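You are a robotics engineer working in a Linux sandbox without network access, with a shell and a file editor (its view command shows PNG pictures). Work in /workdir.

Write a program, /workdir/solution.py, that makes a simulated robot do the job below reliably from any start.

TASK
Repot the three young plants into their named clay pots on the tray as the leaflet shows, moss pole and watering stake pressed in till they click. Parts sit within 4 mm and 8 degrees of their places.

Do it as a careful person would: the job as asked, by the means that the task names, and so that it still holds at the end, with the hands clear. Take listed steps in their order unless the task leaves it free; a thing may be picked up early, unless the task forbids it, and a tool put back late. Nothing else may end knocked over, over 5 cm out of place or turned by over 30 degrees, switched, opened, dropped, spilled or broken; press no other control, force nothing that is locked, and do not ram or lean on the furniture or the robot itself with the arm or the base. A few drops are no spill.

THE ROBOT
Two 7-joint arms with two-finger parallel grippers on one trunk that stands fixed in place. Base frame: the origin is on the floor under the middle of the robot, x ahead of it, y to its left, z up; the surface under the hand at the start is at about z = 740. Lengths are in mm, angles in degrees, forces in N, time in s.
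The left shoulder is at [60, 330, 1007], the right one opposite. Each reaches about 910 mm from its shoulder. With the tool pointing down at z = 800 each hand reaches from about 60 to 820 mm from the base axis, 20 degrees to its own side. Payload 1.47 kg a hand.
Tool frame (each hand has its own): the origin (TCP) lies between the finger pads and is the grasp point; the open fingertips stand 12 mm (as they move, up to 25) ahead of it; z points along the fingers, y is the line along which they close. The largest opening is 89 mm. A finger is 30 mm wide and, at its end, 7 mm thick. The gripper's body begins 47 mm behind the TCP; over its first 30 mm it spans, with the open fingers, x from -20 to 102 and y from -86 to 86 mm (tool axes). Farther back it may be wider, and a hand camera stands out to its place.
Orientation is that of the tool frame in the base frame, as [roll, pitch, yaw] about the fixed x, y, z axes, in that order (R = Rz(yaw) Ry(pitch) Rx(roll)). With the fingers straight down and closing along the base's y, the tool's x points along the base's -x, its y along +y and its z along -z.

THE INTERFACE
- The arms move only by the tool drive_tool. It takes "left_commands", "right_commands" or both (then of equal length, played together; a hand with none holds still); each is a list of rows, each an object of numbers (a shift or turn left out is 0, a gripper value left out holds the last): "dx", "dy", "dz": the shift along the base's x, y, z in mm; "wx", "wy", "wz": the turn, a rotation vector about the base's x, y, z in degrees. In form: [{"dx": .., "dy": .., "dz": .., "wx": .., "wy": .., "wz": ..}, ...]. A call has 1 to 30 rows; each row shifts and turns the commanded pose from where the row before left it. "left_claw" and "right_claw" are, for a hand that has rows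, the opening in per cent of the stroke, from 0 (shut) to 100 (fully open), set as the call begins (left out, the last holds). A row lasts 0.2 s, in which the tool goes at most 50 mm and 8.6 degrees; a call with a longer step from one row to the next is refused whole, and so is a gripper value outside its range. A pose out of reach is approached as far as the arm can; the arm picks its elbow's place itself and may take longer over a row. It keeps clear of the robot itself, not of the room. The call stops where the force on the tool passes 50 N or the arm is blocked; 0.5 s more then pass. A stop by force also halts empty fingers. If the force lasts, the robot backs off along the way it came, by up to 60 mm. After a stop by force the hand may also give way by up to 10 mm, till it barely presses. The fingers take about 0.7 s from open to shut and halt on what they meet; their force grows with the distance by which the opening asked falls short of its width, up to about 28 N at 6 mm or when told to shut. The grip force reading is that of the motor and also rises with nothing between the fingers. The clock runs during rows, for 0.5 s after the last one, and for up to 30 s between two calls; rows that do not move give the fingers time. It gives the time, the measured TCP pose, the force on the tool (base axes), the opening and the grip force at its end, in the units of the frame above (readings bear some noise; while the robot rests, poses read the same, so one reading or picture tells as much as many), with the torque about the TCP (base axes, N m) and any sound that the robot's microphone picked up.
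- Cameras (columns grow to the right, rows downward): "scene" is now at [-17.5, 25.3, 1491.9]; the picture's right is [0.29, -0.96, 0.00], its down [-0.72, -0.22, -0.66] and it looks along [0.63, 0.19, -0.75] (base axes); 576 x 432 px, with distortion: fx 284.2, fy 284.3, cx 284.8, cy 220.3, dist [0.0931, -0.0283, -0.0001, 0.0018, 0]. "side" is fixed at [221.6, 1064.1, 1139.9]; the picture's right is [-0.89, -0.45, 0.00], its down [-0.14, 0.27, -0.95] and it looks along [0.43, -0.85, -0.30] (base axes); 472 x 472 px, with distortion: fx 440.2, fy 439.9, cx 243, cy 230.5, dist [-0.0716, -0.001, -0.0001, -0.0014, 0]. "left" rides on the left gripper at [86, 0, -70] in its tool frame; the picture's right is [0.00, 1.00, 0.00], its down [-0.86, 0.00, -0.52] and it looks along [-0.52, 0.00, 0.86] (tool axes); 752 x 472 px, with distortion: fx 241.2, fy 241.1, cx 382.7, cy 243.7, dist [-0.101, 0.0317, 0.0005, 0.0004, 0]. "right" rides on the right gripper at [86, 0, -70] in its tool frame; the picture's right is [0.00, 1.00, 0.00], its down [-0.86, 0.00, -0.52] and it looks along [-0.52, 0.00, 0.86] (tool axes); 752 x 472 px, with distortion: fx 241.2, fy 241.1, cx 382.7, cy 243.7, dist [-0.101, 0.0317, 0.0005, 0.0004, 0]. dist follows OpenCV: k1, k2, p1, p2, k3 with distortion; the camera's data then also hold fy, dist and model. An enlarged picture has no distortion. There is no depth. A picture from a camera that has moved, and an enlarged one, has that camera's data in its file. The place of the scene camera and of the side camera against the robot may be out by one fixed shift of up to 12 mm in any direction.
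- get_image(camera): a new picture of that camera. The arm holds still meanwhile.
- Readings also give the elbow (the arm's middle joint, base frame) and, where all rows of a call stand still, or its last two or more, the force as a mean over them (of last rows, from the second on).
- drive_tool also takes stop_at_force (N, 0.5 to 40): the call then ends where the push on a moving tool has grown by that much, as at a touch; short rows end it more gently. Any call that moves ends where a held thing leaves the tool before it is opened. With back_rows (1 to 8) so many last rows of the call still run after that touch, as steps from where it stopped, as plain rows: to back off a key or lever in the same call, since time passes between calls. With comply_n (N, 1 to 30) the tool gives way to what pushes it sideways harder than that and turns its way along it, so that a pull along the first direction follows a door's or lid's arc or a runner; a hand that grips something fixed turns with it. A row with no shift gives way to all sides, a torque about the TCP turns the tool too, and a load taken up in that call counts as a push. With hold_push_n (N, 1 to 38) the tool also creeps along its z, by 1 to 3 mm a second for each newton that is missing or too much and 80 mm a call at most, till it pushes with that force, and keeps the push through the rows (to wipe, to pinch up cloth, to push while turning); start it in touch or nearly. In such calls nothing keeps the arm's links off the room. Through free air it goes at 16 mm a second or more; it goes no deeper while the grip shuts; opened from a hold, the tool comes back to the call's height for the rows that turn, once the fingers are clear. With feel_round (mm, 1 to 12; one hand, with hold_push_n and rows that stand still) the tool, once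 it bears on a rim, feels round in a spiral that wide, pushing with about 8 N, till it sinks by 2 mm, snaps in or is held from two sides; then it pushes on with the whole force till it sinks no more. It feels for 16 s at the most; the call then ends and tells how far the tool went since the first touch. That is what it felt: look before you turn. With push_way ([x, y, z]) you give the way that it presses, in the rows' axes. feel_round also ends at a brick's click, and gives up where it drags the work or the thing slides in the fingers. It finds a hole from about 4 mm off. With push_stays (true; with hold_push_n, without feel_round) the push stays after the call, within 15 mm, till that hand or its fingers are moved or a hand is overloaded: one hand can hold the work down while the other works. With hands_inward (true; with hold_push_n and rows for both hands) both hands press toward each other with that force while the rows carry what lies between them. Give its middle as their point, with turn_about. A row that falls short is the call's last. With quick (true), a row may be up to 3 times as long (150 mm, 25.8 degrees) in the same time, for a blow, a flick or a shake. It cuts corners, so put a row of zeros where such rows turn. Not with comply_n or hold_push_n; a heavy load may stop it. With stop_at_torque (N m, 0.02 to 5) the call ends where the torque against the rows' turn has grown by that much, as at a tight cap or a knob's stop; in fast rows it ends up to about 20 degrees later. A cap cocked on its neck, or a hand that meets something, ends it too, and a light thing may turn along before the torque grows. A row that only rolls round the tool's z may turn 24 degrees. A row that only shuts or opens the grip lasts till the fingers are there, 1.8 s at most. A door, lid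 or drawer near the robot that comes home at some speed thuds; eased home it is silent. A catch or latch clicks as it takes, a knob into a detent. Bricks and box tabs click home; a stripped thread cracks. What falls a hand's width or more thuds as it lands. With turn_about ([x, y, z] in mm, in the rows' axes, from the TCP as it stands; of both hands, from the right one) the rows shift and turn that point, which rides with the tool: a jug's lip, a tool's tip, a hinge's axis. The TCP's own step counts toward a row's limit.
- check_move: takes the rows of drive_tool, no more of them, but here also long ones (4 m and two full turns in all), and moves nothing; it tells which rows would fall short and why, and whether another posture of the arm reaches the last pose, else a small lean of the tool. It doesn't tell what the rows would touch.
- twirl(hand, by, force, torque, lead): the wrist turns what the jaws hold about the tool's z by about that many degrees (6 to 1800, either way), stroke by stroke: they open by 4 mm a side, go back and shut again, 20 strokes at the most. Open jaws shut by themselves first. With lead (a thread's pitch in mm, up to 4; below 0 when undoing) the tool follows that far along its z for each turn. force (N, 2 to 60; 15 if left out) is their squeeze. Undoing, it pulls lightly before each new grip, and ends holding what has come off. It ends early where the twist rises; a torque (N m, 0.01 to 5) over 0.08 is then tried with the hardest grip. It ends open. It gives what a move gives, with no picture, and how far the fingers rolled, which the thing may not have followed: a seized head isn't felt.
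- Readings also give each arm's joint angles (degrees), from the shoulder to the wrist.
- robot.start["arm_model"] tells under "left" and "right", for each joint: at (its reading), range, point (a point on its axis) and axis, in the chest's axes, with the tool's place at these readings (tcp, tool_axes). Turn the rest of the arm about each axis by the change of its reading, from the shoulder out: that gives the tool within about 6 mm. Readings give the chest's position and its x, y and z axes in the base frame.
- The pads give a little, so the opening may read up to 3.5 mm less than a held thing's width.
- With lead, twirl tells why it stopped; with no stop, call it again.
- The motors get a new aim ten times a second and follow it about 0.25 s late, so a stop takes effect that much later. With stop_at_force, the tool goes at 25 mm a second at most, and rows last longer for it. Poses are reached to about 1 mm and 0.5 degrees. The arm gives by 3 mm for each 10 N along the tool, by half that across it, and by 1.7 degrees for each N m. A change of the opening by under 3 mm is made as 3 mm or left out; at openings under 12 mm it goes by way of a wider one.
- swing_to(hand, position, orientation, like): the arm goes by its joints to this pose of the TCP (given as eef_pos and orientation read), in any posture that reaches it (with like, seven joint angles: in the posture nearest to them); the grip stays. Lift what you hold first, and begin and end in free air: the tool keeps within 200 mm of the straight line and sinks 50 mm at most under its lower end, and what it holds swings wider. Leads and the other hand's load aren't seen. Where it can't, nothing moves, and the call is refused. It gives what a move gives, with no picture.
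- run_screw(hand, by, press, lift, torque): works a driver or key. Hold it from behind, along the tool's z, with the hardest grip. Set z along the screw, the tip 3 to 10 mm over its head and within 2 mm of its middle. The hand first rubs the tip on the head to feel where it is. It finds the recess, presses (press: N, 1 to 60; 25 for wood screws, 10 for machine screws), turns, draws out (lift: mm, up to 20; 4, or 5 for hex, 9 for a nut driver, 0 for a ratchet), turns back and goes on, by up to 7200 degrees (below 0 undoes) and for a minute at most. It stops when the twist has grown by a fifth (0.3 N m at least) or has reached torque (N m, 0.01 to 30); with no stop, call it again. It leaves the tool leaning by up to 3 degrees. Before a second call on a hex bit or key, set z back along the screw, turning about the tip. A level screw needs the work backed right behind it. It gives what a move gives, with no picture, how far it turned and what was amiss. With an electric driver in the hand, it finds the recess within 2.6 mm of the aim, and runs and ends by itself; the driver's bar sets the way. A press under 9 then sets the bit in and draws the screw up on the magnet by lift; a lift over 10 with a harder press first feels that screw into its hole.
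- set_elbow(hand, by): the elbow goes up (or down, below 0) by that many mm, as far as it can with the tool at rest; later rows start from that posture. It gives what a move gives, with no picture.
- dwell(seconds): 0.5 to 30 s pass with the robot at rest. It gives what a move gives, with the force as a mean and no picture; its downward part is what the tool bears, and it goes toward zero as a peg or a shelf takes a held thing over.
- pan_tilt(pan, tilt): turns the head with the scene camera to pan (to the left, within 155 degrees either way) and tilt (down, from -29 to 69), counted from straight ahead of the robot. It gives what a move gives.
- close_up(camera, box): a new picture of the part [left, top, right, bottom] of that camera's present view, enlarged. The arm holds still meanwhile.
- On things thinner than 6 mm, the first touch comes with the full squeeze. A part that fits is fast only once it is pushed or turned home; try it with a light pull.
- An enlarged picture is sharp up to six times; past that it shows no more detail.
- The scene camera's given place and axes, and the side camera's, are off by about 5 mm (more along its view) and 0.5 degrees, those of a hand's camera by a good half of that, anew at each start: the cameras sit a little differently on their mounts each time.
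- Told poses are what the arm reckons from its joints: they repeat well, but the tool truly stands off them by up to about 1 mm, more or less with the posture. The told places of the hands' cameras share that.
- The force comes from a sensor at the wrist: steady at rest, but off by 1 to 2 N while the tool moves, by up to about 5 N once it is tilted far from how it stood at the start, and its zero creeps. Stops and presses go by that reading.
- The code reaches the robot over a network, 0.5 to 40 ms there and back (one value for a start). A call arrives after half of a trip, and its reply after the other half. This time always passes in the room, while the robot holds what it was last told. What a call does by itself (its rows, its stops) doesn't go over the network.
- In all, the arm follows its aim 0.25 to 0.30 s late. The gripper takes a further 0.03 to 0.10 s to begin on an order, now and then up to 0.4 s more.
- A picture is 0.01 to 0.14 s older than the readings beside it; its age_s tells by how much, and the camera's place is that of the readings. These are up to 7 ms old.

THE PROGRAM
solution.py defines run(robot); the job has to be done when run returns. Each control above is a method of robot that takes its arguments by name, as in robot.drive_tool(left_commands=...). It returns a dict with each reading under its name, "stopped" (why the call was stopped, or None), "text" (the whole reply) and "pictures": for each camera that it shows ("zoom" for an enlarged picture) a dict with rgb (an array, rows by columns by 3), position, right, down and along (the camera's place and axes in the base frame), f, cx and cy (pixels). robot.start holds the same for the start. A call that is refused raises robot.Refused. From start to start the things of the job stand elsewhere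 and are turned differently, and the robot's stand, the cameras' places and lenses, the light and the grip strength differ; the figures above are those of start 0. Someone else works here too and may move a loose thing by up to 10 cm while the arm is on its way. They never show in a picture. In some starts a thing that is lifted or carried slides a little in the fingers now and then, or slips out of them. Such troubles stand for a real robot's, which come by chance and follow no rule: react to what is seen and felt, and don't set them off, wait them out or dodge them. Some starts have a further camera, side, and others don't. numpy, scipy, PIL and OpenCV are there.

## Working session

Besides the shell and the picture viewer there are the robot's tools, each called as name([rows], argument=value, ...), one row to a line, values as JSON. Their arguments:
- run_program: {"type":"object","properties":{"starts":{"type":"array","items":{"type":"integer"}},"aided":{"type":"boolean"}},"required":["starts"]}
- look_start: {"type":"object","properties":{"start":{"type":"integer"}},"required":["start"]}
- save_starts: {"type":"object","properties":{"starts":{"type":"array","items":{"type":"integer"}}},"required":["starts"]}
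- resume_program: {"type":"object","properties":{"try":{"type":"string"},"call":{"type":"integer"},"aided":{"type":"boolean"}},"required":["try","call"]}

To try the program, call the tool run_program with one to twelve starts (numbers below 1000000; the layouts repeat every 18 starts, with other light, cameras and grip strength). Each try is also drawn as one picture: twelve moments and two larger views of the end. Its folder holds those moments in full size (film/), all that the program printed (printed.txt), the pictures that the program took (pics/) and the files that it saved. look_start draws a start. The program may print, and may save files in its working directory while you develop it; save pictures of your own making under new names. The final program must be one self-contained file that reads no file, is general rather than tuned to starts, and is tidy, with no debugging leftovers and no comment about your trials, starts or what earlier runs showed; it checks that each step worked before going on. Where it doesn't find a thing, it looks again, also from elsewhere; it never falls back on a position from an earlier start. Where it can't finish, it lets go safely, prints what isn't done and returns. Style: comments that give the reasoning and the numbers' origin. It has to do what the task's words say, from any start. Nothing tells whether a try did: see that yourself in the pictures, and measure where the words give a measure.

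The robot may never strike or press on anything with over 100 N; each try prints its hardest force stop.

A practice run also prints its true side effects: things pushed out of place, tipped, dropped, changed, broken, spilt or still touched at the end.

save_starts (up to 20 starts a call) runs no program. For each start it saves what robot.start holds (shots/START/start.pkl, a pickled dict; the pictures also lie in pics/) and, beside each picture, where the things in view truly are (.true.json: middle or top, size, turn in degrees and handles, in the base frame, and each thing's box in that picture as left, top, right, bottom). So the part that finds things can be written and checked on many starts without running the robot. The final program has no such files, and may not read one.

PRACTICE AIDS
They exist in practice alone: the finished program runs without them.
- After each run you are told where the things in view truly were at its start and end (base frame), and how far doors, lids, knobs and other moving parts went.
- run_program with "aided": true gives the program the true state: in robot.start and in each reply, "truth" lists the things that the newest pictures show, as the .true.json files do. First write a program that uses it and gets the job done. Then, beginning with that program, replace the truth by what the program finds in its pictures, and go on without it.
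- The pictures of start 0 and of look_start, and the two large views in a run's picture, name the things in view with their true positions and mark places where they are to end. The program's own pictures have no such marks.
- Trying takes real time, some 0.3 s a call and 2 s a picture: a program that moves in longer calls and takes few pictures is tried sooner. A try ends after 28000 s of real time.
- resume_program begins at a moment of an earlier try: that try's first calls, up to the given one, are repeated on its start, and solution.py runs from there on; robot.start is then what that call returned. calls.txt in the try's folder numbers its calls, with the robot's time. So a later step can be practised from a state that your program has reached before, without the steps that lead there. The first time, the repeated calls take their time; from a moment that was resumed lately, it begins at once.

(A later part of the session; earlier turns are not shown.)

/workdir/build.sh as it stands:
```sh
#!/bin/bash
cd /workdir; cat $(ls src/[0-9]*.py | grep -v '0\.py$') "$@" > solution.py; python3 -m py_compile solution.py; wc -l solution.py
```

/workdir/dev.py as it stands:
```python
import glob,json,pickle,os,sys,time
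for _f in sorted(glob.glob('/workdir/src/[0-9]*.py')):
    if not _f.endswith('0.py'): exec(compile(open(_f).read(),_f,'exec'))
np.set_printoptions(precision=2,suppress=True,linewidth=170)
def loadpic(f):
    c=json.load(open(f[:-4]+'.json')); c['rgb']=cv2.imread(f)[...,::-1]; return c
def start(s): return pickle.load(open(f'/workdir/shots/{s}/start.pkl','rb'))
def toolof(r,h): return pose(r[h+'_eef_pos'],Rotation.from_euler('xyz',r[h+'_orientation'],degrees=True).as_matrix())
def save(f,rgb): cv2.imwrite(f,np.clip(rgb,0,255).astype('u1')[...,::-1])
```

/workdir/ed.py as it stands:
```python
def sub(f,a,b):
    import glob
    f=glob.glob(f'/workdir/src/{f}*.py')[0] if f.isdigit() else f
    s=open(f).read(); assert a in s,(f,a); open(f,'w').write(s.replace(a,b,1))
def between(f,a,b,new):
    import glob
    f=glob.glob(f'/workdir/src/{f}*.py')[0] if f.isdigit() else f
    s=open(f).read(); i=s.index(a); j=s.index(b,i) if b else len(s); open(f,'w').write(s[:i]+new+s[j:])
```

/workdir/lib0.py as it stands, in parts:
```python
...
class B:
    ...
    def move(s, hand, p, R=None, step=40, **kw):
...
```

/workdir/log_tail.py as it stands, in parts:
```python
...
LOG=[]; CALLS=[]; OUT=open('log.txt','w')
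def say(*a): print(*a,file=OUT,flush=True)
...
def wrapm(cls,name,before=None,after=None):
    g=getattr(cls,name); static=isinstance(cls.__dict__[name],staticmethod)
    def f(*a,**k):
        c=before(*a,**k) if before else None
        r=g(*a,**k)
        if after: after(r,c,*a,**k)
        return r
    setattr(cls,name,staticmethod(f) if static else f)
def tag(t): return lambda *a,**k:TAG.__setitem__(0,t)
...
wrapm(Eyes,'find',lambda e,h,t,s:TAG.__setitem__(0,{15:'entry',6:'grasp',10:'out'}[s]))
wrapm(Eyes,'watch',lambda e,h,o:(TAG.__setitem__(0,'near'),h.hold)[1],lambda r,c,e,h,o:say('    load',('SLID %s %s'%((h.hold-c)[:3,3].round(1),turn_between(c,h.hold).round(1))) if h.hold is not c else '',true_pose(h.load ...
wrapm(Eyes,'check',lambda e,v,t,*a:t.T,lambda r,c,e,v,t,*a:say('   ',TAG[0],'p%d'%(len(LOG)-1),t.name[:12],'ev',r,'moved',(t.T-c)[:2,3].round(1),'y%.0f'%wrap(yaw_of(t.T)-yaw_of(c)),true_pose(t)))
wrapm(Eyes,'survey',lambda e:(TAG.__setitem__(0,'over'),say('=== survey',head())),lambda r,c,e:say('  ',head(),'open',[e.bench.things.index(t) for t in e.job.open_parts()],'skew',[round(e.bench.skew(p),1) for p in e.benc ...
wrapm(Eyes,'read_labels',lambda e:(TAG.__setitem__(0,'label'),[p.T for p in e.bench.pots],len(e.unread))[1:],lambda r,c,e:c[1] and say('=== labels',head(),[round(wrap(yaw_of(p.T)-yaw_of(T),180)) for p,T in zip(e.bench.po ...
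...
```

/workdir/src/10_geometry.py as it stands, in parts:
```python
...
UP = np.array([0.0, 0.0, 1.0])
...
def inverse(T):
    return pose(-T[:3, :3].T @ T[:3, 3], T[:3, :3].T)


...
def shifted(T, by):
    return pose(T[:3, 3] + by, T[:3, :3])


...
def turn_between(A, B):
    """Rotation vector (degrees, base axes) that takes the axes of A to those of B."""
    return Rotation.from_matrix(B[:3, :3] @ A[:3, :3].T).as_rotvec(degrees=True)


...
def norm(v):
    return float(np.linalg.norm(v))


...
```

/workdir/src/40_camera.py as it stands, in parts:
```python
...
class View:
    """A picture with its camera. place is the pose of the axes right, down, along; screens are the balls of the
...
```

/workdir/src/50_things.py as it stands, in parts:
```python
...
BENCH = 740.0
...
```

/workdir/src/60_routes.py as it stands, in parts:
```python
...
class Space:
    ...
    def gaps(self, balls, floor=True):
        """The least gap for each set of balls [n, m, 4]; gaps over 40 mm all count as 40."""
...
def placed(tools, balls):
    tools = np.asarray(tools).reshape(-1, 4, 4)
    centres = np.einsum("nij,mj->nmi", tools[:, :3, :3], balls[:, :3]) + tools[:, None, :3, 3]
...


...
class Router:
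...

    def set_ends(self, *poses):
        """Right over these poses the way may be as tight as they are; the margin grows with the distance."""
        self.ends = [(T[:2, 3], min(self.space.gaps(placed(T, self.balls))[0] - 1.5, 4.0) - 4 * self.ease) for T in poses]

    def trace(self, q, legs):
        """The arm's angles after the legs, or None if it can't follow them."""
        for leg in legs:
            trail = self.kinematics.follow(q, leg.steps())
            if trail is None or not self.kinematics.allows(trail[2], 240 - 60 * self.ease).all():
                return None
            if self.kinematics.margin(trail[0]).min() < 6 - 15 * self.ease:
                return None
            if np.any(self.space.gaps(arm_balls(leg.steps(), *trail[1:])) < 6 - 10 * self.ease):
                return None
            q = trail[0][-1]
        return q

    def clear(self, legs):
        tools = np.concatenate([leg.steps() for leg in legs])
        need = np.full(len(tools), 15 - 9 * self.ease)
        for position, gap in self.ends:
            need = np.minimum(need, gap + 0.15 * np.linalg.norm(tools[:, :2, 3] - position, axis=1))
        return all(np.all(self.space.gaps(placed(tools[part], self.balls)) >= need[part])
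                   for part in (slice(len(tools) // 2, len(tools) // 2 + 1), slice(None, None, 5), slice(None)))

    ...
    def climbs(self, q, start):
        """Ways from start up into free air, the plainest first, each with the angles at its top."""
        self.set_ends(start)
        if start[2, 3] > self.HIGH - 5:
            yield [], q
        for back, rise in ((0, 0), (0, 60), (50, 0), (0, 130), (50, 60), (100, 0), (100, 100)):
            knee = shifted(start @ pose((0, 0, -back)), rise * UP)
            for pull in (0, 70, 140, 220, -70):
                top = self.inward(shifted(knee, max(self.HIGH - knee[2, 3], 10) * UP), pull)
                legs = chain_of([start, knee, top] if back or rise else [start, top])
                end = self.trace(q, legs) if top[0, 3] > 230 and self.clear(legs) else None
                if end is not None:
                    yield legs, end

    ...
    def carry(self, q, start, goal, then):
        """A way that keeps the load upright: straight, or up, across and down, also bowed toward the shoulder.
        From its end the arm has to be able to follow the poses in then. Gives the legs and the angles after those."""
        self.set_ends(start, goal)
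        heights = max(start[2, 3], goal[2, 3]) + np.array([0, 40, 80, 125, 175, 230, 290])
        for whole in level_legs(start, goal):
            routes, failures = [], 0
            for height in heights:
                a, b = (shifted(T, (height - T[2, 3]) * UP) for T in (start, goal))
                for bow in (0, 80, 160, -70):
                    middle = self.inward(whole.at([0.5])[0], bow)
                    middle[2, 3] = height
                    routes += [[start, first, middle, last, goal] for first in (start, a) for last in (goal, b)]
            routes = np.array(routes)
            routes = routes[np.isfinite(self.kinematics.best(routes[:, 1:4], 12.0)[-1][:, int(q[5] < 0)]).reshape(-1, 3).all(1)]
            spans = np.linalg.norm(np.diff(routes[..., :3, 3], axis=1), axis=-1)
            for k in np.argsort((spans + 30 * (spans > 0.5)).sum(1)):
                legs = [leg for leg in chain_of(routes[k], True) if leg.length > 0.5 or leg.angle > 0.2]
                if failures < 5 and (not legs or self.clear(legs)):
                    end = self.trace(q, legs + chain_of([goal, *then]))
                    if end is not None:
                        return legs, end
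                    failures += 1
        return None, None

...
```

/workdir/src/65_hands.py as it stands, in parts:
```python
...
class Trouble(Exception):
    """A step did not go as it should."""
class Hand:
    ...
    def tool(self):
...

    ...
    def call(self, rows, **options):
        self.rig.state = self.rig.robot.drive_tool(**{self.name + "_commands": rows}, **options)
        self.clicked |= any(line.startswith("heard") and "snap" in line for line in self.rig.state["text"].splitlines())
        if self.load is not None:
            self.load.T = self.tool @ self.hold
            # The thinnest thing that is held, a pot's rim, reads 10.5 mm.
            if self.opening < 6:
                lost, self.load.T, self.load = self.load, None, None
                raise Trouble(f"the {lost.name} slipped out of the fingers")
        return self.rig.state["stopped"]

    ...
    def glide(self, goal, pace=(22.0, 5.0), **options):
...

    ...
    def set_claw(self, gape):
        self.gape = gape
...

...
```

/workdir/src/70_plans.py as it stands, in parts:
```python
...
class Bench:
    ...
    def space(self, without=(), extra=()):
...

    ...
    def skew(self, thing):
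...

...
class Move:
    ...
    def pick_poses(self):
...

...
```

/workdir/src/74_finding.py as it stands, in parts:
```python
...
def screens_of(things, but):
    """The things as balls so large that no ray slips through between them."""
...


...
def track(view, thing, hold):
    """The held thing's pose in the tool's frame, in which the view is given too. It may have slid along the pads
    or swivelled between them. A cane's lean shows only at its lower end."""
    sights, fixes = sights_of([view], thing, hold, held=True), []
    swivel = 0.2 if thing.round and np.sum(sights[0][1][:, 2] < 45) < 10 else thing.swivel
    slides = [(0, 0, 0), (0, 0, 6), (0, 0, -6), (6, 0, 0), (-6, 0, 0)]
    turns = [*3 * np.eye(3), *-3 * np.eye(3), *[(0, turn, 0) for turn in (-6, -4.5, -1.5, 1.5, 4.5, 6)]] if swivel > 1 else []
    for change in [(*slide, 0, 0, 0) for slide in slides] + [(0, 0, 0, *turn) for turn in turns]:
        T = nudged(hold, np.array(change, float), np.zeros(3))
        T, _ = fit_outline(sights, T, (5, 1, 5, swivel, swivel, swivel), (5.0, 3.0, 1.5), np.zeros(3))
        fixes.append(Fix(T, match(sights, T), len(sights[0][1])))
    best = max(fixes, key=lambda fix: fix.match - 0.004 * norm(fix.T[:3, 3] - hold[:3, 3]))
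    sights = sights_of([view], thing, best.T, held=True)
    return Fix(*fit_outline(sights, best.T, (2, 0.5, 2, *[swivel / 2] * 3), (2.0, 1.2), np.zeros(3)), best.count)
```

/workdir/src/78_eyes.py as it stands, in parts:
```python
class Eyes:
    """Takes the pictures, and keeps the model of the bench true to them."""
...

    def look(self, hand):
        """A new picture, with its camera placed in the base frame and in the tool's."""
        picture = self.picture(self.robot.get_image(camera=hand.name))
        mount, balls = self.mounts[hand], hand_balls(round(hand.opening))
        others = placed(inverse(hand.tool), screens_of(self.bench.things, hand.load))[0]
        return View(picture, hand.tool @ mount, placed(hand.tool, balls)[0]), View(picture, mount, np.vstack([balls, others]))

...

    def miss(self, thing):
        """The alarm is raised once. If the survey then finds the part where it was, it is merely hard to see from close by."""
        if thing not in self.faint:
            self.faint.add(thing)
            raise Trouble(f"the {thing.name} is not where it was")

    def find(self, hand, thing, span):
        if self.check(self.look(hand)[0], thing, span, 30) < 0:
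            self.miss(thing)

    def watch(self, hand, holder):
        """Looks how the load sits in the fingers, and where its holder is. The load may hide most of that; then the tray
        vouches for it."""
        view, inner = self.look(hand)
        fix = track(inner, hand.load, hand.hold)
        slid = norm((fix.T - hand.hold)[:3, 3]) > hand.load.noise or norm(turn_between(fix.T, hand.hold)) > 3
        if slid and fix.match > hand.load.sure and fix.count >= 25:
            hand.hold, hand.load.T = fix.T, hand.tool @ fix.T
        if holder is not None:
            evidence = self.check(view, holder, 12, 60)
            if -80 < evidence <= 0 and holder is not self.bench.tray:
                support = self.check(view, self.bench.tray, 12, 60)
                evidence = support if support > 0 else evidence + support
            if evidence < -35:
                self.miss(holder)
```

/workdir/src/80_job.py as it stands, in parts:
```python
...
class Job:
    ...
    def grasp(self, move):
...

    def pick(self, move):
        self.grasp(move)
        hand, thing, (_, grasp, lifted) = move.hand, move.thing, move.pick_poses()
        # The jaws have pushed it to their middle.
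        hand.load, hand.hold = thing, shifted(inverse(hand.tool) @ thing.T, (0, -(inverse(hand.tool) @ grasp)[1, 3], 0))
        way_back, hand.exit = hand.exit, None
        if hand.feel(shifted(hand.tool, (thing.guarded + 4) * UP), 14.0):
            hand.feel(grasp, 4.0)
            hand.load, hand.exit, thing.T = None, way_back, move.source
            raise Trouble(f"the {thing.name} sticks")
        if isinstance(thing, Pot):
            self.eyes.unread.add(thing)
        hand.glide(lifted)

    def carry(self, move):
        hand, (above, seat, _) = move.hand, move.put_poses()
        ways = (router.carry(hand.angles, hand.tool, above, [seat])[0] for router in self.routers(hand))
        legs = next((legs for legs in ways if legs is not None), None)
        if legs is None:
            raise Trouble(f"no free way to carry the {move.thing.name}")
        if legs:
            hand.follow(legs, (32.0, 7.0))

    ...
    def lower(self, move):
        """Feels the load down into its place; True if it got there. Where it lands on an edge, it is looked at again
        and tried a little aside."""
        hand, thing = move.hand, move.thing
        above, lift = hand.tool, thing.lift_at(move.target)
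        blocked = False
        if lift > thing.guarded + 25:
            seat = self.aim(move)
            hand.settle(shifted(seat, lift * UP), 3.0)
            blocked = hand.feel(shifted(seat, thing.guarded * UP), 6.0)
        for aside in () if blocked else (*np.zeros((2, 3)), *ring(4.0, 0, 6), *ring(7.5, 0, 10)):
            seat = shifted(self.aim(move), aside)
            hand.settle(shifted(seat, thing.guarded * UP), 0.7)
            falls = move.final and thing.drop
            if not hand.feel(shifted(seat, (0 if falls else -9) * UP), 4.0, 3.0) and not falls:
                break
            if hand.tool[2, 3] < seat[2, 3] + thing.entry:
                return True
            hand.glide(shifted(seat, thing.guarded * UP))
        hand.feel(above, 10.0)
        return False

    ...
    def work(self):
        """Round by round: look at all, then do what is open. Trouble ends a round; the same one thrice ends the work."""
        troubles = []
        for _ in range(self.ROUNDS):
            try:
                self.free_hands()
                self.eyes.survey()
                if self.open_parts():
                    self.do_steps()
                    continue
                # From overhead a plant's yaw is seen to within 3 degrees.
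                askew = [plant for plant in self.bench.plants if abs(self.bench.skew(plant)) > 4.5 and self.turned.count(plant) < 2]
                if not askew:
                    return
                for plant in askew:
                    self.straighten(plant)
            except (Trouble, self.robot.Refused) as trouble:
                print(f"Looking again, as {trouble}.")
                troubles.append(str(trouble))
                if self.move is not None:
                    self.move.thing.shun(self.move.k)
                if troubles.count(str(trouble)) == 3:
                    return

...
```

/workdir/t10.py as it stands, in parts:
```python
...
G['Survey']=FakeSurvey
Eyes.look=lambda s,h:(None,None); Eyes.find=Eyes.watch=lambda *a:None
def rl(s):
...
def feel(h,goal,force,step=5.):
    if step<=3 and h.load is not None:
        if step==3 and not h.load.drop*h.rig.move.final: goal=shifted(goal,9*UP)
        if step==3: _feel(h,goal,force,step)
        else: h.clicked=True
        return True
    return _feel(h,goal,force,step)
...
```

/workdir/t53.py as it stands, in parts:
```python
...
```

```bash
cd /workdir && cat > e5.py <<'E'
from ed import *
between('80','''    def pick(self, move):''','''    def carry(''','''    def pick(self, move):
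        """The first bit of the lift is felt. If the part sticks, slides far or slips out, the hand goes back the way it came."""
        self.grasp(move)
        hand, thing, (_, grasp, lifted), width = move.hand, move.thing, move.pick_poses(), move.hand.opening
        # The jaws have pushed it to their middle.
        hand.hold = shifted(inverse(hand.tool) @ thing.T, (0, -(inverse(hand.tool) @ grasp)[1, 3], 0))
        if isinstance(thing, Pot):
            self.eyes.unread.add(thing)
        stuck = hand.feel(shifted(hand.tool, (thing.guarded + 4) * UP), 14.0)
        # In a sound grip the opening stays within about 1 mm.
        if stuck or abs(hand.opening - width) > 1.5 or self.eyes.has_slid(hand, thing):
            if hand.opening > 1:
                hand.feel(grasp, 3.0, 3.0)
            hand.set_claw(move.gape)
            hand.feel(grasp, 4.0)
            raise Trouble(f"the {thing.name} did not come along as it was taken")
        hand.load, hand.exit = thing, None
        hand.glide(lifted)

''')
sub('80','''            if hand.tool[2, 3] < seat[2, 3] + thing.entry:''','''            if hand.tool[2, 3] < seat[2, 3] + thing.entry or move.target[2, 3] < BENCH + 1:''')
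sub('80','> 4.5 and self.turned','> 5 and self.turned')
sub('65','''            # The thinnest thing that is held, a pot's rim, reads 10.5 mm.
            if self.opening < 6:''','''            # Even a plant that hangs by a stalk reads over 2 mm.
            if self.opening < 1:''')
sub('78','''    def look(self, hand):
        """A new picture, with its camera placed in the base frame and in the tool's."""''','''    def look(self, hand, load=None):
        """A new picture, with its camera placed in the base frame and in the tool's."""''')
sub('78','screens_of(self.bench.things, hand.load))[0]','screens_of(self.bench.things, load))[0]')
sub('78','''        return View(picture, hand.tool @ mount, placed(hand.tool, balls)[0])''','''        return View(picture, hand.tool @ mount, placed(hand.tool, balls)[0])''')
sub('78','''    def watch(self, hand, holder):''','''    def has_slid(self, hand, thing):
        """Whether a part that was just lifted sits so badly that it had better be taken anew."""
        fix = track(self.look(hand, thing)[1], thing, hand.hold)
        if fix.count < 25 or fix.match > thing.sure and norm((fix.T - hand.hold)[:3, 3]) < 13:
            return False
        return self.first_alarm(thing)

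    def watch(self, hand, holder):''')
sub('78','view, inner = self.look(hand)','view, inner = self.look(hand, hand.load)')
between('78','''    def miss(self, thing):''','''    def find(''','''    def first_alarm(self, thing):
        """An alarm is raised once. If the survey then finds the part where it was, it is merely hard to see from close by."""
        first = thing not in self.faint
        self.faint.add(thing)
        return first

    def miss(self, thing):
        if self.first_alarm(thing):
            raise Trouble(f"the {thing.name} is not where it was")

''')
sub('74','''(6, 0, 0), (-6, 0, 0)]
''','''(6, 0, 0), (-6, 0, 0), *np.outer((-12, -19, -26), hold[:3, 2])]
''')
between('60','''    def set_ends(self''','''    def trace''','''    def set_ends(self, poses, upward):
        """At these poses the way may be as tight as they are; the margin grows with the distance, of which the upward
        part counts by that share."""
        self.ends = [(T[:3, 3], min(self.space.gaps(placed(T, self.balls))[0] - 1.5, 4.0) - 4 * self.ease, (1, 1, upward)) for T in poses]

''')
sub('60','''        for position, gap in self.ends:
            need = np.minimum(need, gap + 0.15 * np.linalg.norm(tools[:, :2, 3] - position, axis=1))''','''        for position, gap, shares in self.ends:
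            need = np.minimum(need, gap + 0.15 * np.linalg.norm((tools[:, :3, 3] - position) * shares, axis=1))''')
sub('60','''each with the angles at its top."""
        self.set_ends(start)''','''each with the angles at its top. They must not
        thread between leaves, which could hook on the hand."""
        self.set_ends([start], 0.8 * (1 - self.ease))''')
sub('60','self.set_ends(start, goal)','self.set_ends([start, goal], 0)')
sub('t10.py','Eyes.look=lambda s,h:(None,None); Eyes.find=','Eyes.look=lambda s,h:(None,None); Eyes.has_slid=Eyes.find=')
sub('t10.py','if step<=3 and h.load is not None','if 1<step<=3 and h.load is not None')
E
python3 e5.py && ./build.sh && cp o10a.txt o10a_old.txt && cp o10b.txt o10b_old.txt && python3 t53.py 028_start1 | cut -c1-400; (python3 t10.py 0 1 2 3 4 5 6 7 8 > o10a.txt 2>&1 &) ; (python3 t10.py 9 10 11 12 13 14 15 16 17 > o10b.txt 2>&1 &) ; sleep 520; cat o10a.txt o10b.txt | cut -c1-520
```

```text
2110 solution.py
pot 0.81/131 0.93/133 0.96/131
disc 0.82/36 0.96/36 1.00/36
11 0.32/218(8_start1 p40) 0.74/166
10 0.50/122 0.52/124
9 0.52/172 0.68/236 0.70/245
12 0.92/116
13 0.94/94
start 0  terr L0/10 ;  crea L30/10 ;  slat L135/10 ;  drai L0/8 ;  drai L30/8 ;  drai L0/8 ;  elep L-81/30 ;  mone R15/75 STOP;  mone L45/75 ;  mons R45/75 STOP;  mons L-90/45 STOP;  mons L45/85 ;  moss L120/45 ;  wate L0/15 ; turn mons L120/45; turn mone L60/85; turn elep L-60/15;All three plants are repotted.
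   cpu 59 t 549
start 1  terr L75/10 ;  crea L-60/10 ;  slat R165/10 ;  drai L0/8 ;  drai L0/16 ;  drai R180/16 ;  elep L-81/60 ;  mone R-90/40 STOP;  mone L45/75 ;  mons R-40/60 STOP;  mons L-40/60 STOP;  mons L2/84 ;  moss L30/45 ;  wate R75/30 ; turn mons L45/45; turn mone L60/85; turn elep L-30/30;All three plants are repotted.
   cpu 80 t 580
start 2  terr L0/10 ;  crea L30/10 ;  slat L123/18 ;  drai L0/0 ;  drai L0/8 ;  drai L180/8 ;  elep L-81/30 ;  mone R-15/60 STOP;  mone L45/75 ;  mons R45/85 STOP;  mons L-90/45 STOP;  mons L45/85 ;  moss L45/45 ;  wate L30/15 ; turn mons L45/45; turn mone L60/85; turn elep L-60/15;All three plants are repotted.
   cpu 56 t 545
start 3  terr L60/10 ;  crea L90/10 ;  slat R165/10 ;  drai L0/8 ;  drai L90/16 ;  drai R120/16 ;  elep L-21/72 STOP;  elep L-81/60 ;  mone R45/75 STOP;  mone L45/75 ;  mons R45/75 STOP;  mons L-90/45 STOP;  mons L45/85 ;  moss L45/45 ;  wate R75/30 ; turn mons L60/45; turn mone L60/85; turn elep L-30/30;All three plants are repotted.
   cpu 102 t 611
start 4  terr L-90/10 ;  crea L-168/18 ;  slat R135/10 ;  drai L0/8 ;  drai L-120/8 ;  drai L0/16 ;  elep L-81/60 ;  mone L-90/40 STOP;  mone L45/75 ;  mons R45/85 STOP;  mons L45/85 STOP;  mons L2/84 ;  moss L30/45 ;  wate L75/30 ; turn mons L45/45; turn mone L60/85; turn elep L-30/30;All three plants are repotted.
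   cpu 66 t 541
start 5  terr L0/10 ;  crea L135/10 ;  slat L-60/10 ;  drai L0/0 ;  drai L-150/16 ;  drai L0/8 ;  elep L-81/30 ;  mone L0/75 STOP;  mone L45/75 ;  mons R45/75 STOP;  mons L-90/45 STOP;  mons L45/85 ;  moss L165/45 ;  wate L45/15 ; turn mons L120/45; turn mone L60/85; turn elep L-60/15;All three plants are repotted.
   cpu 64 t 537
start 6  drai L-120/55 STOP;  terr L-165/10 ;  crea L-150/10 ;  slat L-150/10 ;  drai L0/0 ;  drai L30/8 ;  drai L-90/16 ;  elep L-81/60 ;  mone L-60/40 STOP;  mone L45/75 ;  mons R45/75 STOP;  mons L45/85 ;  moss L45/45 ;  wate R60/30 ; turn mons L45/45; turn mone L60/85; turn elep L-30/30;All three plants are repotted.
   cpu 56 t 560
start 9  terr L165/10 ;  crea L135/10 ;  slat L-75/10 ;  drai L180/8 ;  drai L120/8 ;  drai L-90/16 ;  elep L-81/30 ;  mone L-30/60 STOP;  mone L45/75 ;  mons R45/75 STOP;  mons L45/85 ;  moss L15/45 ;  wate L-15/15 ; turn mons L60/45; turn mone L60/85; turn elep L-15/75;All three plants are repotted.
   cpu 58 t 503
start 10  terr L105/10 ;  crea L30/10 ;  slat L135/10 ;  drai L0/0 ;  drai L180/8 ;  drai L0/16 ;  elep L-21/72 STOP;  elep L-81/30 ;  mone R15/75 STOP;  mone L45/75 ;  mons R45/75 STOP;  mons L-90/45 STOP;  mons L45/85 ;  moss L45/45 ;  wate L30/15 ; turn mons L120/45; turn mone L60/85; turn elep L-60/15;All three plants are repotted.
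   cpu 60 t 579
start 11  terr L-165/10 ;  crea L105/10 ;  slat L-105/10 ;  drai L180/8 ;  drai L150/16 ;  drai R0/16 ;  elep L-21/72 STOP;  elep L-81/60 ;  mone L0/60 ;  mons R45/85 STOP;  mons L-90/45 STOP;  mons L45/85 ;  moss L15/45 ;  wate R60/30 ; turn mons L105/45; turn mone L60/85; turn elep L-30/30;All three plants are repotted.
   cpu 88 t 561
start 12  terr L0/10 ;  crea L-30/10 ;  slat L90/10 ;  drai L0/0 ;  drai L30/8 ;  drai L-30/16 ;  elep L-81/30 ;  mone L-15/75 STOP;  mone L45/75 ;  mons R45/75 STOP;  mons L45/75 STOP;  mons L2/84 ;  moss L45/45 ;  wate L30/15 ; turn mons L120/45; turn mone L60/85; turn elep L-30/30;All three plants are repotted.
   cpu 86 t 533
start 13  terr L-60/10 ;  crea L-135/10 ;  slat L105/10 ;  drai L180/8 ;  drai L180/8 ;  drai L90/16 ;  elep L-21/72 STOP;  elep L-81/60 ;  mone R0/75 STOP;  mone L45/75 ;  mons R45/75 STOP;  mons R177/80 STOP;  mons L45/85 ;  moss L30/45 ;  wate L15/15 ; turn mons L60/45; turn mone L60/85; turn elep L-15/75;All three plants are repotted.
   cpu 89 t 574
start 14  terr L-60/10 ;  crea L30/10 ;  slat L-150/10 ;  drai L0/8 ;  drai L0/8 ;  drai L-30/16 ;  elep L-81/60 ;  mone R-60/40 STOP;  mone L45/75 ;  mons R-40/60 STOP;  mons L-40/60 STOP;  mons L45/85 ;  moss L45/45 ;  wate L15/15 ; turn mons L120/45; turn mone L60/85; turn elep L-60/15;All three plants are repotted.
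   cpu 93 t 539
```

```bash
cd /workdir && sleep 170; tail -n 4 o10a.txt o10b.txt | cut -c1-520 | sed 's/terr.*elep L-81/.../'; cat o10a.txt o10b.txt | grep -c "All three"; python3 - <<'E'
from ed import *
sub('log_tail.py',"wrapm(Eyes,'check',","""_track=track
def track(v,t,h):
    f=_track(v,t,h); LAST[:]=[f,h]; return f
LAST=[]
wrapm(Eyes,'has_slid',tag('lift'),lambda r,c,e,h,t:say('    lift p%d'%(len(LOG)-1),'SLID!' if r else '','m %.2f/%d'%(LAST[0].match,LAST[0].count),(LAST[0].T-LAST[1])[:3,3].round(1),turn_between(LAST[1],LAST[0].T).round(0)))
wrapm(Eyes,'check',""")
sub('log_tail.py',"say('    load',","say('    load m %.2f'%LAST[0].match,")
sub('log_tail.py',"[round(e.bench.skew(p),1) for p","[round(float(e.bench.skew(p)),1) for p")
E
./build.sh log_tail.py
```

```text
==> o10a.txt <==
start 7  .../30 ;  mone R-60/40 STOP;  mone L105/85 ;  mons R45/75 STOP;  mons L-90/45 STOP;  mons L45/85 ;  moss L30/45 ;  wate R60/30 ; turn mons L105/45; turn mone L60/85; turn elep L-30/30;All three plants are repotted.
   cpu 87 t 576
start 8  .../30 ;  mone L0/60 ;  mons R45/85 STOP;  mons L-90/45 STOP;  mons L45/85 ;  moss L90/45 ;  wate L45/30 ; turn mons L60/45; turn mone L60/85; turn elep L-15/75;All three plants are repotted.
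   cpu 93 t 529

==> o10b.txt <==
  mons L-40/60 STOP;  mons L2/84 ;  moss L30/45 ;  wate R90/30 ; turn mons L45/45; turn mone L60/85; turn elep L-30/30;All three plants are repotted.
   cpu 99 t 599
start 17  .../30 ;  mone L-75/40 STOP;  mone L0/75 ;  mons R45/75 STOP;  mons L-90/45 STOP;  mons L45/85 ;  moss L45/45 ;  wate R120/30 ; turn mons L105/45; turn mone L60/85; turn elep L-30/30;All three plants are repotted.
   cpu 63 t 556
18
2180 solution.py
```

run_program(starts=[28,30,31,32,33,34,35,37], aided=true)

```text
start 28: the program ran to its end; ended at 809 s after 409 calls; force stops 0; side effects: none; picture: runs/029_start28/film.png
truly, at the start (base frame, mm): windowsill tray middle [720.0, 230.0, 750.0], turned -90.0 degrees; terracotta windowsill pot middle [686.0, 597.0, 790.0], turned -163.0 degrees; drain disc middle [378.0, 94.0, 755.0], turned 63.0 degrees; young monstera middle [819.0, -67.0, 861.0], turned 1.0 degrees; cream windowsill pot middle [454.0, 592.0, 790.0], turned -64.0 degrees; drain disc middle [611.0, 211.0, 755.0], turned -171.0 degrees; young money tree middle [704.0, -70.0, 856.0], turned 1.0 degrees; slate windowsill pot middle [479.0, 304.0, 790.0], turned -84.0 degrees; drain disc middle [491.0, 165.0, 755.0], turned 123.0 degrees; young elephant ear middle [589.0, -71.0, 872.0], turned 1.0 degrees; moss pole middle [591.0, 46.0, 857.0], turned -89.0 degrees; watering stake middle [531.0, 44.0, 808.0], turned -89.0 degrees; cane block middle [561.0, 45.0, 759.0], turned -89.0 degrees; cedar slat middle [525.0, -415.0, 750.0], turned -88.0 degrees; cedar slat middle [577.0, -419.0, 750.0], turned -91.0 degrees; nursery pack middle [704.0, -60.0, 777.0], turned -89.0 degrees
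truly, at the end (base frame, mm): windowsill tray middle [720.0, 230.0, 750.0], turned -90.0 degrees; terracotta windowsill pot middle [720.0, 365.0, 794.0], turned -91.0 degrees; drain disc middle [720.0, 96.0, 764.0], turned 31.0 degrees; young monstera middle [712.0, 367.0, 869.0], turned -87.0 degrees; cream windowsill pot middle [720.0, 232.0, 794.0], turned -90.0 degrees; drain disc middle [719.0, 365.0, 764.0], turned -179.0 degrees; young money tree middle [711.0, 233.0, 865.0], turned -90.0 degrees; slate windowsill pot middle [719.0, 96.0, 794.0], turned -88.0 degrees; drain disc middle [722.0, 232.0, 764.0], turned 119.0 degrees; young elephant ear middle [723.0, 88.0, 881.0], turned 21.0 degrees; moss pole middle [742.0, 368.0, 908.0], turned -77.0 degrees; watering stake middle [712.0, 117.0, 859.0], turned -54.0 degrees
Looking again, as the elephant ear slipped out of the fingers.
Looking again, as the money tree did not come along as it was taken.
All three plants are repotted.

start 30: the program ran to its end; ended at 660 s after 274 calls; force stops 0; side effects: none; picture: runs/029_start30/film.png
truly, at the start (base frame, mm): windowsill tray middle [716.0, 187.0, 750.0], turned -87.0 degrees; terracotta windowsill pot middle [729.0, 558.0, 790.0], turned 3.0 degrees; drain disc middle [463.0, 223.0, 755.0], turned -141.0 degrees; young monstera middle [748.0, -114.0, 861.0], turned 8.0 degrees; cream windowsill pot middle [533.0, 644.0, 790.0], turned 117.0 degrees; drain disc middle [573.0, 132.0, 755.0], turned 23.0 degrees; young money tree middle [634.0, -131.0, 856.0], turned 8.0 degrees; slate windowsill pot middle [515.0, 463.0, 790.0], turned -36.0 degrees; drain disc middle [470.0, 329.0, 755.0], turned 152.0 degrees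; young elephant ear middle [520.0, -145.0, 872.0], turned 8.0 degrees; moss pole middle [564.0, 4.0, 857.0], turned -104.0 degrees; watering stake middle [506.0, 19.0, 808.0], turned -104.0 degrees; nursery pack middle [633.0, -121.0, 777.0], turned -82.0 degrees; cedar slat middle [525.0, -415.0, 750.0], turned -88.0 degrees; cane block middle [535.0, 11.0, 759.0], turned -104.0 degrees; cedar slat middle [577.0, -419.0, 750.0], turned -91.0 degrees
truly, at the end (base frame, mm): windowsill tray middle [716.0, 187.0, 750.0], turned -87.0 degrees; terracotta windowsill pot middle [709.0, 324.0, 794.0], turned -88.0 degrees; drain disc middle [716.0, 186.0, 764.0], turned -145.0 degrees; young monstera middle [748.0, -114.0, 861.0], turned 8.0 degrees; cream windowsill pot middle [717.0, 187.0, 794.0], turned 92.0 degrees; drain disc middle [722.0, 53.0, 764.0], turned 31.0 degrees; young money tree middle [534.0, 476.0, 794.0], turned 116.0 degrees; slate windowsill pot middle [723.0, 52.0, 794.0], turned -87.0 degrees; drain disc middle [710.0, 323.0, 764.0], turned 155.0 degrees; young elephant ear middle [725.0, 44.0, 881.0], turned 23.0 degrees; moss pole middle [564.0, 4.0, 857.0], turned -104.0 degrees; watering stake middle [506.0, 19.0, 808.0], turned -104.0 degrees
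Looking again, as the money tree slipped out of the fingers.
Looking again, as not to be found: money tree.
Looking again, as not to be found: money tree.
Looking again, as not to be found: money tree.
Not in place: money tree, monstera, moss pole, watering stake.

start 31: the program ran to its end; ended at 768 s after 396 calls; force stops 0; side effects: none; picture: runs/029_start31/film.png
truly, at the start (base frame, mm): windowsill tray middle [722.0, 142.0, 750.0], turned -95.0 degrees; terracotta windowsill pot middle [721.0, 513.0, 790.0], turned 69.0 degrees; drain disc middle [499.0, 163.0, 755.0], turned -152.0 degrees; young monstera middle [776.0, -184.0, 861.0], turned -2.0 degrees; cream windowsill pot middle [559.0, 529.0, 790.0], turned 73.0 degrees; drain disc middle [427.0, -78.0, 755.0], turned -130.0 degrees; young money tree middle [661.0, -182.0, 856.0], turned -2.0 degrees; slate windowsill pot middle [543.0, 307.0, 790.0], turned 2.0 degrees; drain disc middle [514.0, 54.0, 755.0], turned -175.0 degrees; young elephant ear middle [546.0, -178.0, 872.0], turned -2.0 degrees; moss pole middle [595.0, -62.0, 857.0], turned -90.0 degrees; watering stake middle [535.0, -62.0, 808.0], turned -90.0 degrees; cane block middle [565.0, -62.0, 759.0], turned -90.0 degrees; nursery pack middle [662.0, -172.0, 777.0], turned -92.0 degrees
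truly, at the end (base frame, mm): windowsill tray middle [722.0, 141.0, 750.0], turned -95.0 degrees; terracotta windowsill pot middle [733.0, 277.0, 794.0], turned 88.0 degrees; drain disc middle [733.0, 277.0, 764.0], turned -156.0 degrees; young monstera middle [724.0, 280.0, 869.0], turned -93.0 degrees; cream windowsill pot middle [721.0, 143.0, 794.0], turned 87.0 degrees; drain disc middle [710.0, 9.0, 764.0], turned -125.0 degrees; young money tree middle [713.0, 143.0, 865.0], turned -95.0 degrees; slate windowsill pot middle [710.0, 8.0, 794.0], turned 86.0 degrees; drain disc middle [722.0, 142.0, 764.0], turned 175.0 degrees; young elephant ear middle [712.0, 1.0, 881.0], turned 14.0 degrees; moss pole middle [755.0, 278.0, 908.0], turned -63.0 degrees; watering stake middle [704.0, 31.0, 859.0], turned -62.0 degrees
Looking again, as the elephant ear did not come along as it was taken.
All three plants are repotted.

start 32: the program ran to its end; ended at 928 s after 371 calls; force stops 0; side effects: none; picture: runs/029_start32/film.png
truly, at the start (base frame, mm): windowsill tray middle [732.0, 227.0, 750.0], turned -94.0 degrees; terracotta windowsill pot middle [732.0, 550.0, 790.0], turned 111.0 degrees; drain disc middle [560.0, 333.0, 755.0], turned 58.0 degrees; young monstera middle [776.0, -90.0, 861.0], turned 20.0 degrees; cream windowsill pot middle [532.0, 650.0, 790.0], turned 7.0 degrees; drain disc middle [572.0, 142.0, 755.0], turned -51.0 degrees; young money tree middle [669.0, -130.0, 856.0], turned 20.0 degrees; slate windowsill pot middle [511.0, 481.0, 790.0], turned 98.0 degrees; drain disc middle [421.0, 128.0, 755.0], turned 77.0 degrees; young elephant ear middle [560.0, -167.0, 872.0], turned 20.0 degrees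; moss pole middle [572.0, 45.0, 857.0], turned -89.0 degrees; watering stake middle [512.0, 44.0, 808.0], turned -89.0 degrees; cane block middle [542.0, 44.0, 759.0], turned -89.0 degrees; nursery pack middle [665.0, -120.0, 777.0], turned -70.0 degrees; cedar slat middle [525.0, -415.0, 750.0], turned -88.0 degrees; cedar slat middle [577.0, -419.0, 750.0], turned -91.0 degrees
truly, at the end (base frame, mm): windowsill tray middle [732.0, 227.0, 750.0], turned -94.0 degrees; terracotta windowsill pot middle [739.0, 363.0, 794.0], turned 88.0 degrees; drain disc middle [740.0, 363.0, 764.0], turned 58.0 degrees; young monstera middle [430.0, 422.0, 784.0], turned 157.0 degrees; cream windowsill pot middle [731.0, 226.0, 794.0], turned -92.0 degrees; drain disc middle [732.0, 227.0, 764.0], turned -33.0 degrees; young money tree middle [721.0, 226.0, 865.0], turned -94.0 degrees; slate windowsill pot middle [723.0, 94.0, 794.0], turned 87.0 degrees; drain disc middle [725.0, 95.0, 764.0], turned 55.0 degrees; young elephant ear middle [727.0, 85.0, 881.0], turned 17.0 degrees; moss pole middle [572.0, 45.0, 857.0], turned -89.0 degrees; watering stake middle [512.0, 44.0, 808.0], turned -89.0 degrees
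Looking again, as the terracotta pot is not where it was.
Looking again, as the money tree did not come along as it was taken.
Looking again, as the monstera is not where it was.
Looking again, as not to be found: monstera.
Looking again, as not to be found: monstera.
Looking again, as not to be found: monstera.
Not in place: monstera, moss pole, watering stake.

start 33: the program ran to its end; ended at 716 s after 378 calls; force stops 0; side effects: none; picture: runs/029_start33/film.png
truly, at the start (base frame, mm): windowsill tray middle [720.0, 230.0, 750.0], turned -90.0 degrees; terracotta windowsill pot middle [724.0, 608.0, 790.0], turned -55.0 degrees; drain disc middle [491.0, 215.0, 755.0], turned 172.0 degrees; young monstera middle [812.0, -173.0, 861.0], turned -25.0 degrees; cream windowsill pot middle [514.0, 606.0, 790.0], turned 111.0 degrees; drain disc middle [522.0, 125.0, 755.0], turned -153.0 degrees; young money tree middle [707.0, -126.0, 856.0], turned -25.0 degrees; slate windowsill pot middle [467.0, 405.0, 790.0], turned 114.0 degrees; drain disc middle [592.0, 268.0, 755.0], turned 55.0 degrees; young elephant ear middle [603.0, -76.0, 872.0], turned -25.0 degrees; moss pole middle [599.0, 41.0, 857.0], turned -90.0 degrees; watering stake middle [539.0, 41.0, 808.0], turned -90.0 degrees; cedar slat middle [525.0, -415.0, 750.0], turned -88.0 degrees; cedar slat middle [577.0, -419.0, 750.0], turned -91.0 degrees; cedar slat middle [629.0, -423.0, 750.0], turned -89.0 degrees; nursery pack middle [711.0, -117.0, 777.0], turned -115.0 degrees
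truly, at the end (base frame, mm): windowsill tray middle [720.0, 230.0, 750.0], turned -90.0 degrees; terracotta windowsill pot middle [720.0, 365.0, 794.0], turned -91.0 degrees; drain disc middle [721.0, 229.0, 764.0], turned -179.0 degrees; young monstera middle [708.0, 363.0, 869.0], turned -89.0 degrees; cream windowsill pot middle [721.0, 229.0, 794.0], turned 89.0 degrees; drain disc middle [721.0, 95.0, 764.0], turned -152.0 degrees; young money tree middle [713.0, 228.0, 865.0], turned -90.0 degrees; slate windowsill pot middle [719.0, 95.0, 794.0], turned 92.0 degrees; drain disc middle [718.0, 365.0, 764.0], turned 62.0 degrees; young elephant ear middle [724.0, 87.0, 881.0], turned 20.0 degrees; moss pole middle [739.0, 363.0, 908.0], turned -75.0 degrees; watering stake middle [713.0, 116.0, 859.0], turned -54.0 degrees
truly, parts that move: brown carton back bottom flap turns from 90 (shut) to 0 (open) degrees: 0 at the start, 0 to 0 on the way, 0 at the end; brown carton back wall turns from 90 (shut) to 0 (open) degrees: 178 at the start, 178 to 178 on the way, 178 at the end; brown carton back top flap turns from 90 (shut) to 0 (open) degrees: 0 at the start, 0 to 0 on the way, 0 at the end
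All three plants are repotted.

start 34: the program ran to its end; ended at 610 s after 313 calls; force stops 0; side effects: none; picture: runs/029_start34/film.png
truly, at the start (base frame, mm): windowsill tray middle [726.0, 90.0, 750.0], turned -89.0 degrees; terracotta windowsill pot middle [712.0, 485.0, 790.0], turned 12.0 degrees; drain disc middle [442.0, 64.0, 755.0], turned -173.0 degrees; young monstera middle [768.0, -219.0, 861.0], turned 9.0 degrees; cream windowsill pot middle [451.0, 443.0, 790.0], turned -90.0 degrees; drain disc middle [573.0, 159.0, 755.0], turned 122.0 degrees; young money tree middle [655.0, -238.0, 856.0], turned 9.0 degrees; slate windowsill pot middle [479.0, 303.0, 790.0], turned -171.0 degrees; drain disc middle [586.0, 24.0, 755.0], turned 148.0 degrees; young elephant ear middle [541.0, -252.0, 872.0], turned 9.0 degrees; moss pole middle [595.0, -112.0, 857.0], turned -90.0 degrees; watering stake middle [535.0, -112.0, 808.0], turned -90.0 degrees; nursery pack middle [653.0, -227.0, 777.0], turned -81.0 degrees; cane block middle [565.0, -112.0, 759.0], turned -90.0 degrees; cedar slat middle [525.0, -565.0, 750.0], turned -88.0 degrees; cedar slat middle [577.0, -569.0, 750.0], turned -91.0 degrees
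truly, at the end (base frame, mm): windowsill tray middle [726.0, 90.0, 750.0], turned -89.0 degrees; terracotta windowsill pot middle [723.0, 226.0, 794.0], turned -91.0 degrees; drain disc middle [724.0, 90.0, 764.0], turned -179.0 degrees; young monstera middle [715.0, 225.0, 869.0], turned -88.0 degrees; cream windowsill pot middle [725.0, 90.0, 794.0], turned -87.0 degrees; drain disc middle [724.0, 226.0, 764.0], turned 120.0 degrees; young money tree middle [716.0, 90.0, 865.0], turned -89.0 degrees; slate windowsill pot middle [728.0, -44.0, 794.0], turned 89.0 degrees; drain disc middle [727.0, -41.0, 764.0], turned 147.0 degrees; young elephant ear middle [730.0, -52.0, 881.0], turned 18.0 degrees; moss pole middle [746.0, 226.0, 908.0], turned -75.0 degrees; watering stake middle [721.0, -22.0, 859.0], turned -122.0 degrees
All three plants are repotted.

start 35: the program ran to its end; ended at 667 s after 368 calls; force stops 0; side effects: none; picture: runs/029_start35/film.png
truly, at the start (base frame, mm): windowsill tray middle [732.0, 56.0, 750.0], turned 87.0 degrees; terracotta windowsill pot middle [727.0, 422.0, 790.0], turned 140.0 degrees; drain disc middle [488.0, 181.0, 755.0], turned -66.0 degrees; young monstera middle [744.0, -233.0, 861.0], turned -1.0 degrees; cream windowsill pot middle [512.0, 498.0, 790.0], turned -20.0 degrees; drain disc middle [570.0, 147.0, 755.0], turned 92.0 degrees; young money tree middle [629.0, -232.0, 856.0], turned -1.0 degrees; slate windowsill pot middle [501.0, 331.0, 790.0], turned -64.0 degrees; drain disc middle [437.0, -80.0, 755.0], turned -44.0 degrees; young elephant ear middle [514.0, -229.0, 872.0], turned -1.0 degrees; moss pole middle [498.0, 22.0, 857.0], turned -110.0 degrees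; watering stake middle [442.0, 42.0, 808.0], turned -110.0 degrees; nursery pack middle [629.0, -222.0, 777.0], turned -91.0 degrees; cane block middle [470.0, 32.0, 759.0], turned -110.0 degrees; cedar slat middle [525.0, -515.0, 750.0], turned -88.0 degrees; cedar slat middle [577.0, -519.0, 750.0], turned -91.0 degrees
truly, at the end (base frame, mm): windowsill tray middle [732.0, 56.0, 750.0], turned 87.0 degrees; terracotta windowsill pot middle [738.0, 193.0, 794.0], turned 87.0 degrees; drain disc middle [739.0, 192.0, 764.0], turned -66.0 degrees; young monstera middle [730.0, 194.0, 869.0], turned -93.0 degrees; cream windowsill pot middle [730.0, 56.0, 794.0], turned -93.0 degrees; drain disc middle [731.0, 56.0, 764.0], turned 88.0 degrees; young money tree middle [721.0, 56.0, 865.0], turned -92.0 degrees; slate windowsill pot middle [724.0, -79.0, 794.0], turned -91.0 degrees; drain disc middle [724.0, -76.0, 764.0], turned -60.0 degrees; young elephant ear middle [728.0, -87.0, 881.0], turned 20.0 degrees; moss pole middle [761.0, 192.0, 908.0], turned -92.0 degrees; watering stake middle [717.0, -58.0, 859.0], turned -150.0 degrees
All three plants are repotted.

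start 37: the program ran to its end; ended at 746 s after 368 calls; force stops 0; side effects: none; picture: runs/029_start37/film.png
truly, at the start (base frame, mm): windowsill tray middle [728.0, 67.0, 750.0], turned -89.0 degrees; terracotta windowsill pot middle [740.0, 418.0, 790.0], turned -91.0 degrees; drain disc middle [550.0, 157.0, 755.0], turned 18.0 degrees; young monstera middle [797.0, -236.0, 861.0], turned 24.0 degrees; cream windowsill pot middle [482.0, 494.0, 790.0], turned 152.0 degrees; drain disc middle [586.0, 14.0, 755.0], turned -6.0 degrees; young money tree middle [692.0, -284.0, 856.0], turned 24.0 degrees; slate windowsill pot middle [418.0, 184.0, 790.0], turned -19.0 degrees; drain disc middle [386.0, -42.0, 755.0], turned -78.0 degrees; young elephant ear middle [587.0, -330.0, 872.0], turned 24.0 degrees; moss pole middle [589.0, -92.0, 857.0], turned -93.0 degrees; watering stake middle [529.0, -88.0, 808.0], turned -93.0 degrees; cane block middle [559.0, -90.0, 759.0], turned -93.0 degrees; nursery pack middle [688.0, -275.0, 777.0], turned -66.0 degrees; cedar slat middle [525.0, -565.0, 750.0], turned -88.0 degrees; cedar slat middle [577.0, -569.0, 750.0], turned -91.0 degrees
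truly, at the end (base frame, mm): windowsill tray middle [728.0, 67.0, 750.0], turned -89.0 degrees; terracotta windowsill pot middle [725.0, 203.0, 794.0], turned -88.0 degrees; drain disc middle [725.0, 204.0, 764.0], turned 29.0 degrees; young monstera middle [716.0, 205.0, 869.0], turned -88.0 degrees; cream windowsill pot middle [727.0, 67.0, 794.0], turned 88.0 degrees; drain disc middle [729.0, 67.0, 764.0], turned 1.0 degrees; young money tree middle [718.0, 68.0, 865.0], turned -89.0 degrees; slate windowsill pot middle [730.0, -69.0, 794.0], turned -91.0 degrees; drain disc middle [730.0, -67.0, 764.0], turned -61.0 degrees; young elephant ear middle [733.0, -77.0, 881.0], turned 20.0 degrees; moss pole middle [747.0, 205.0, 908.0], turned -73.0 degrees; watering stake middle [723.0, -47.0, 859.0], turned -99.0 degrees
Looking again, as the monstera did not come along as it was taken.
All three plants are repotted.
```

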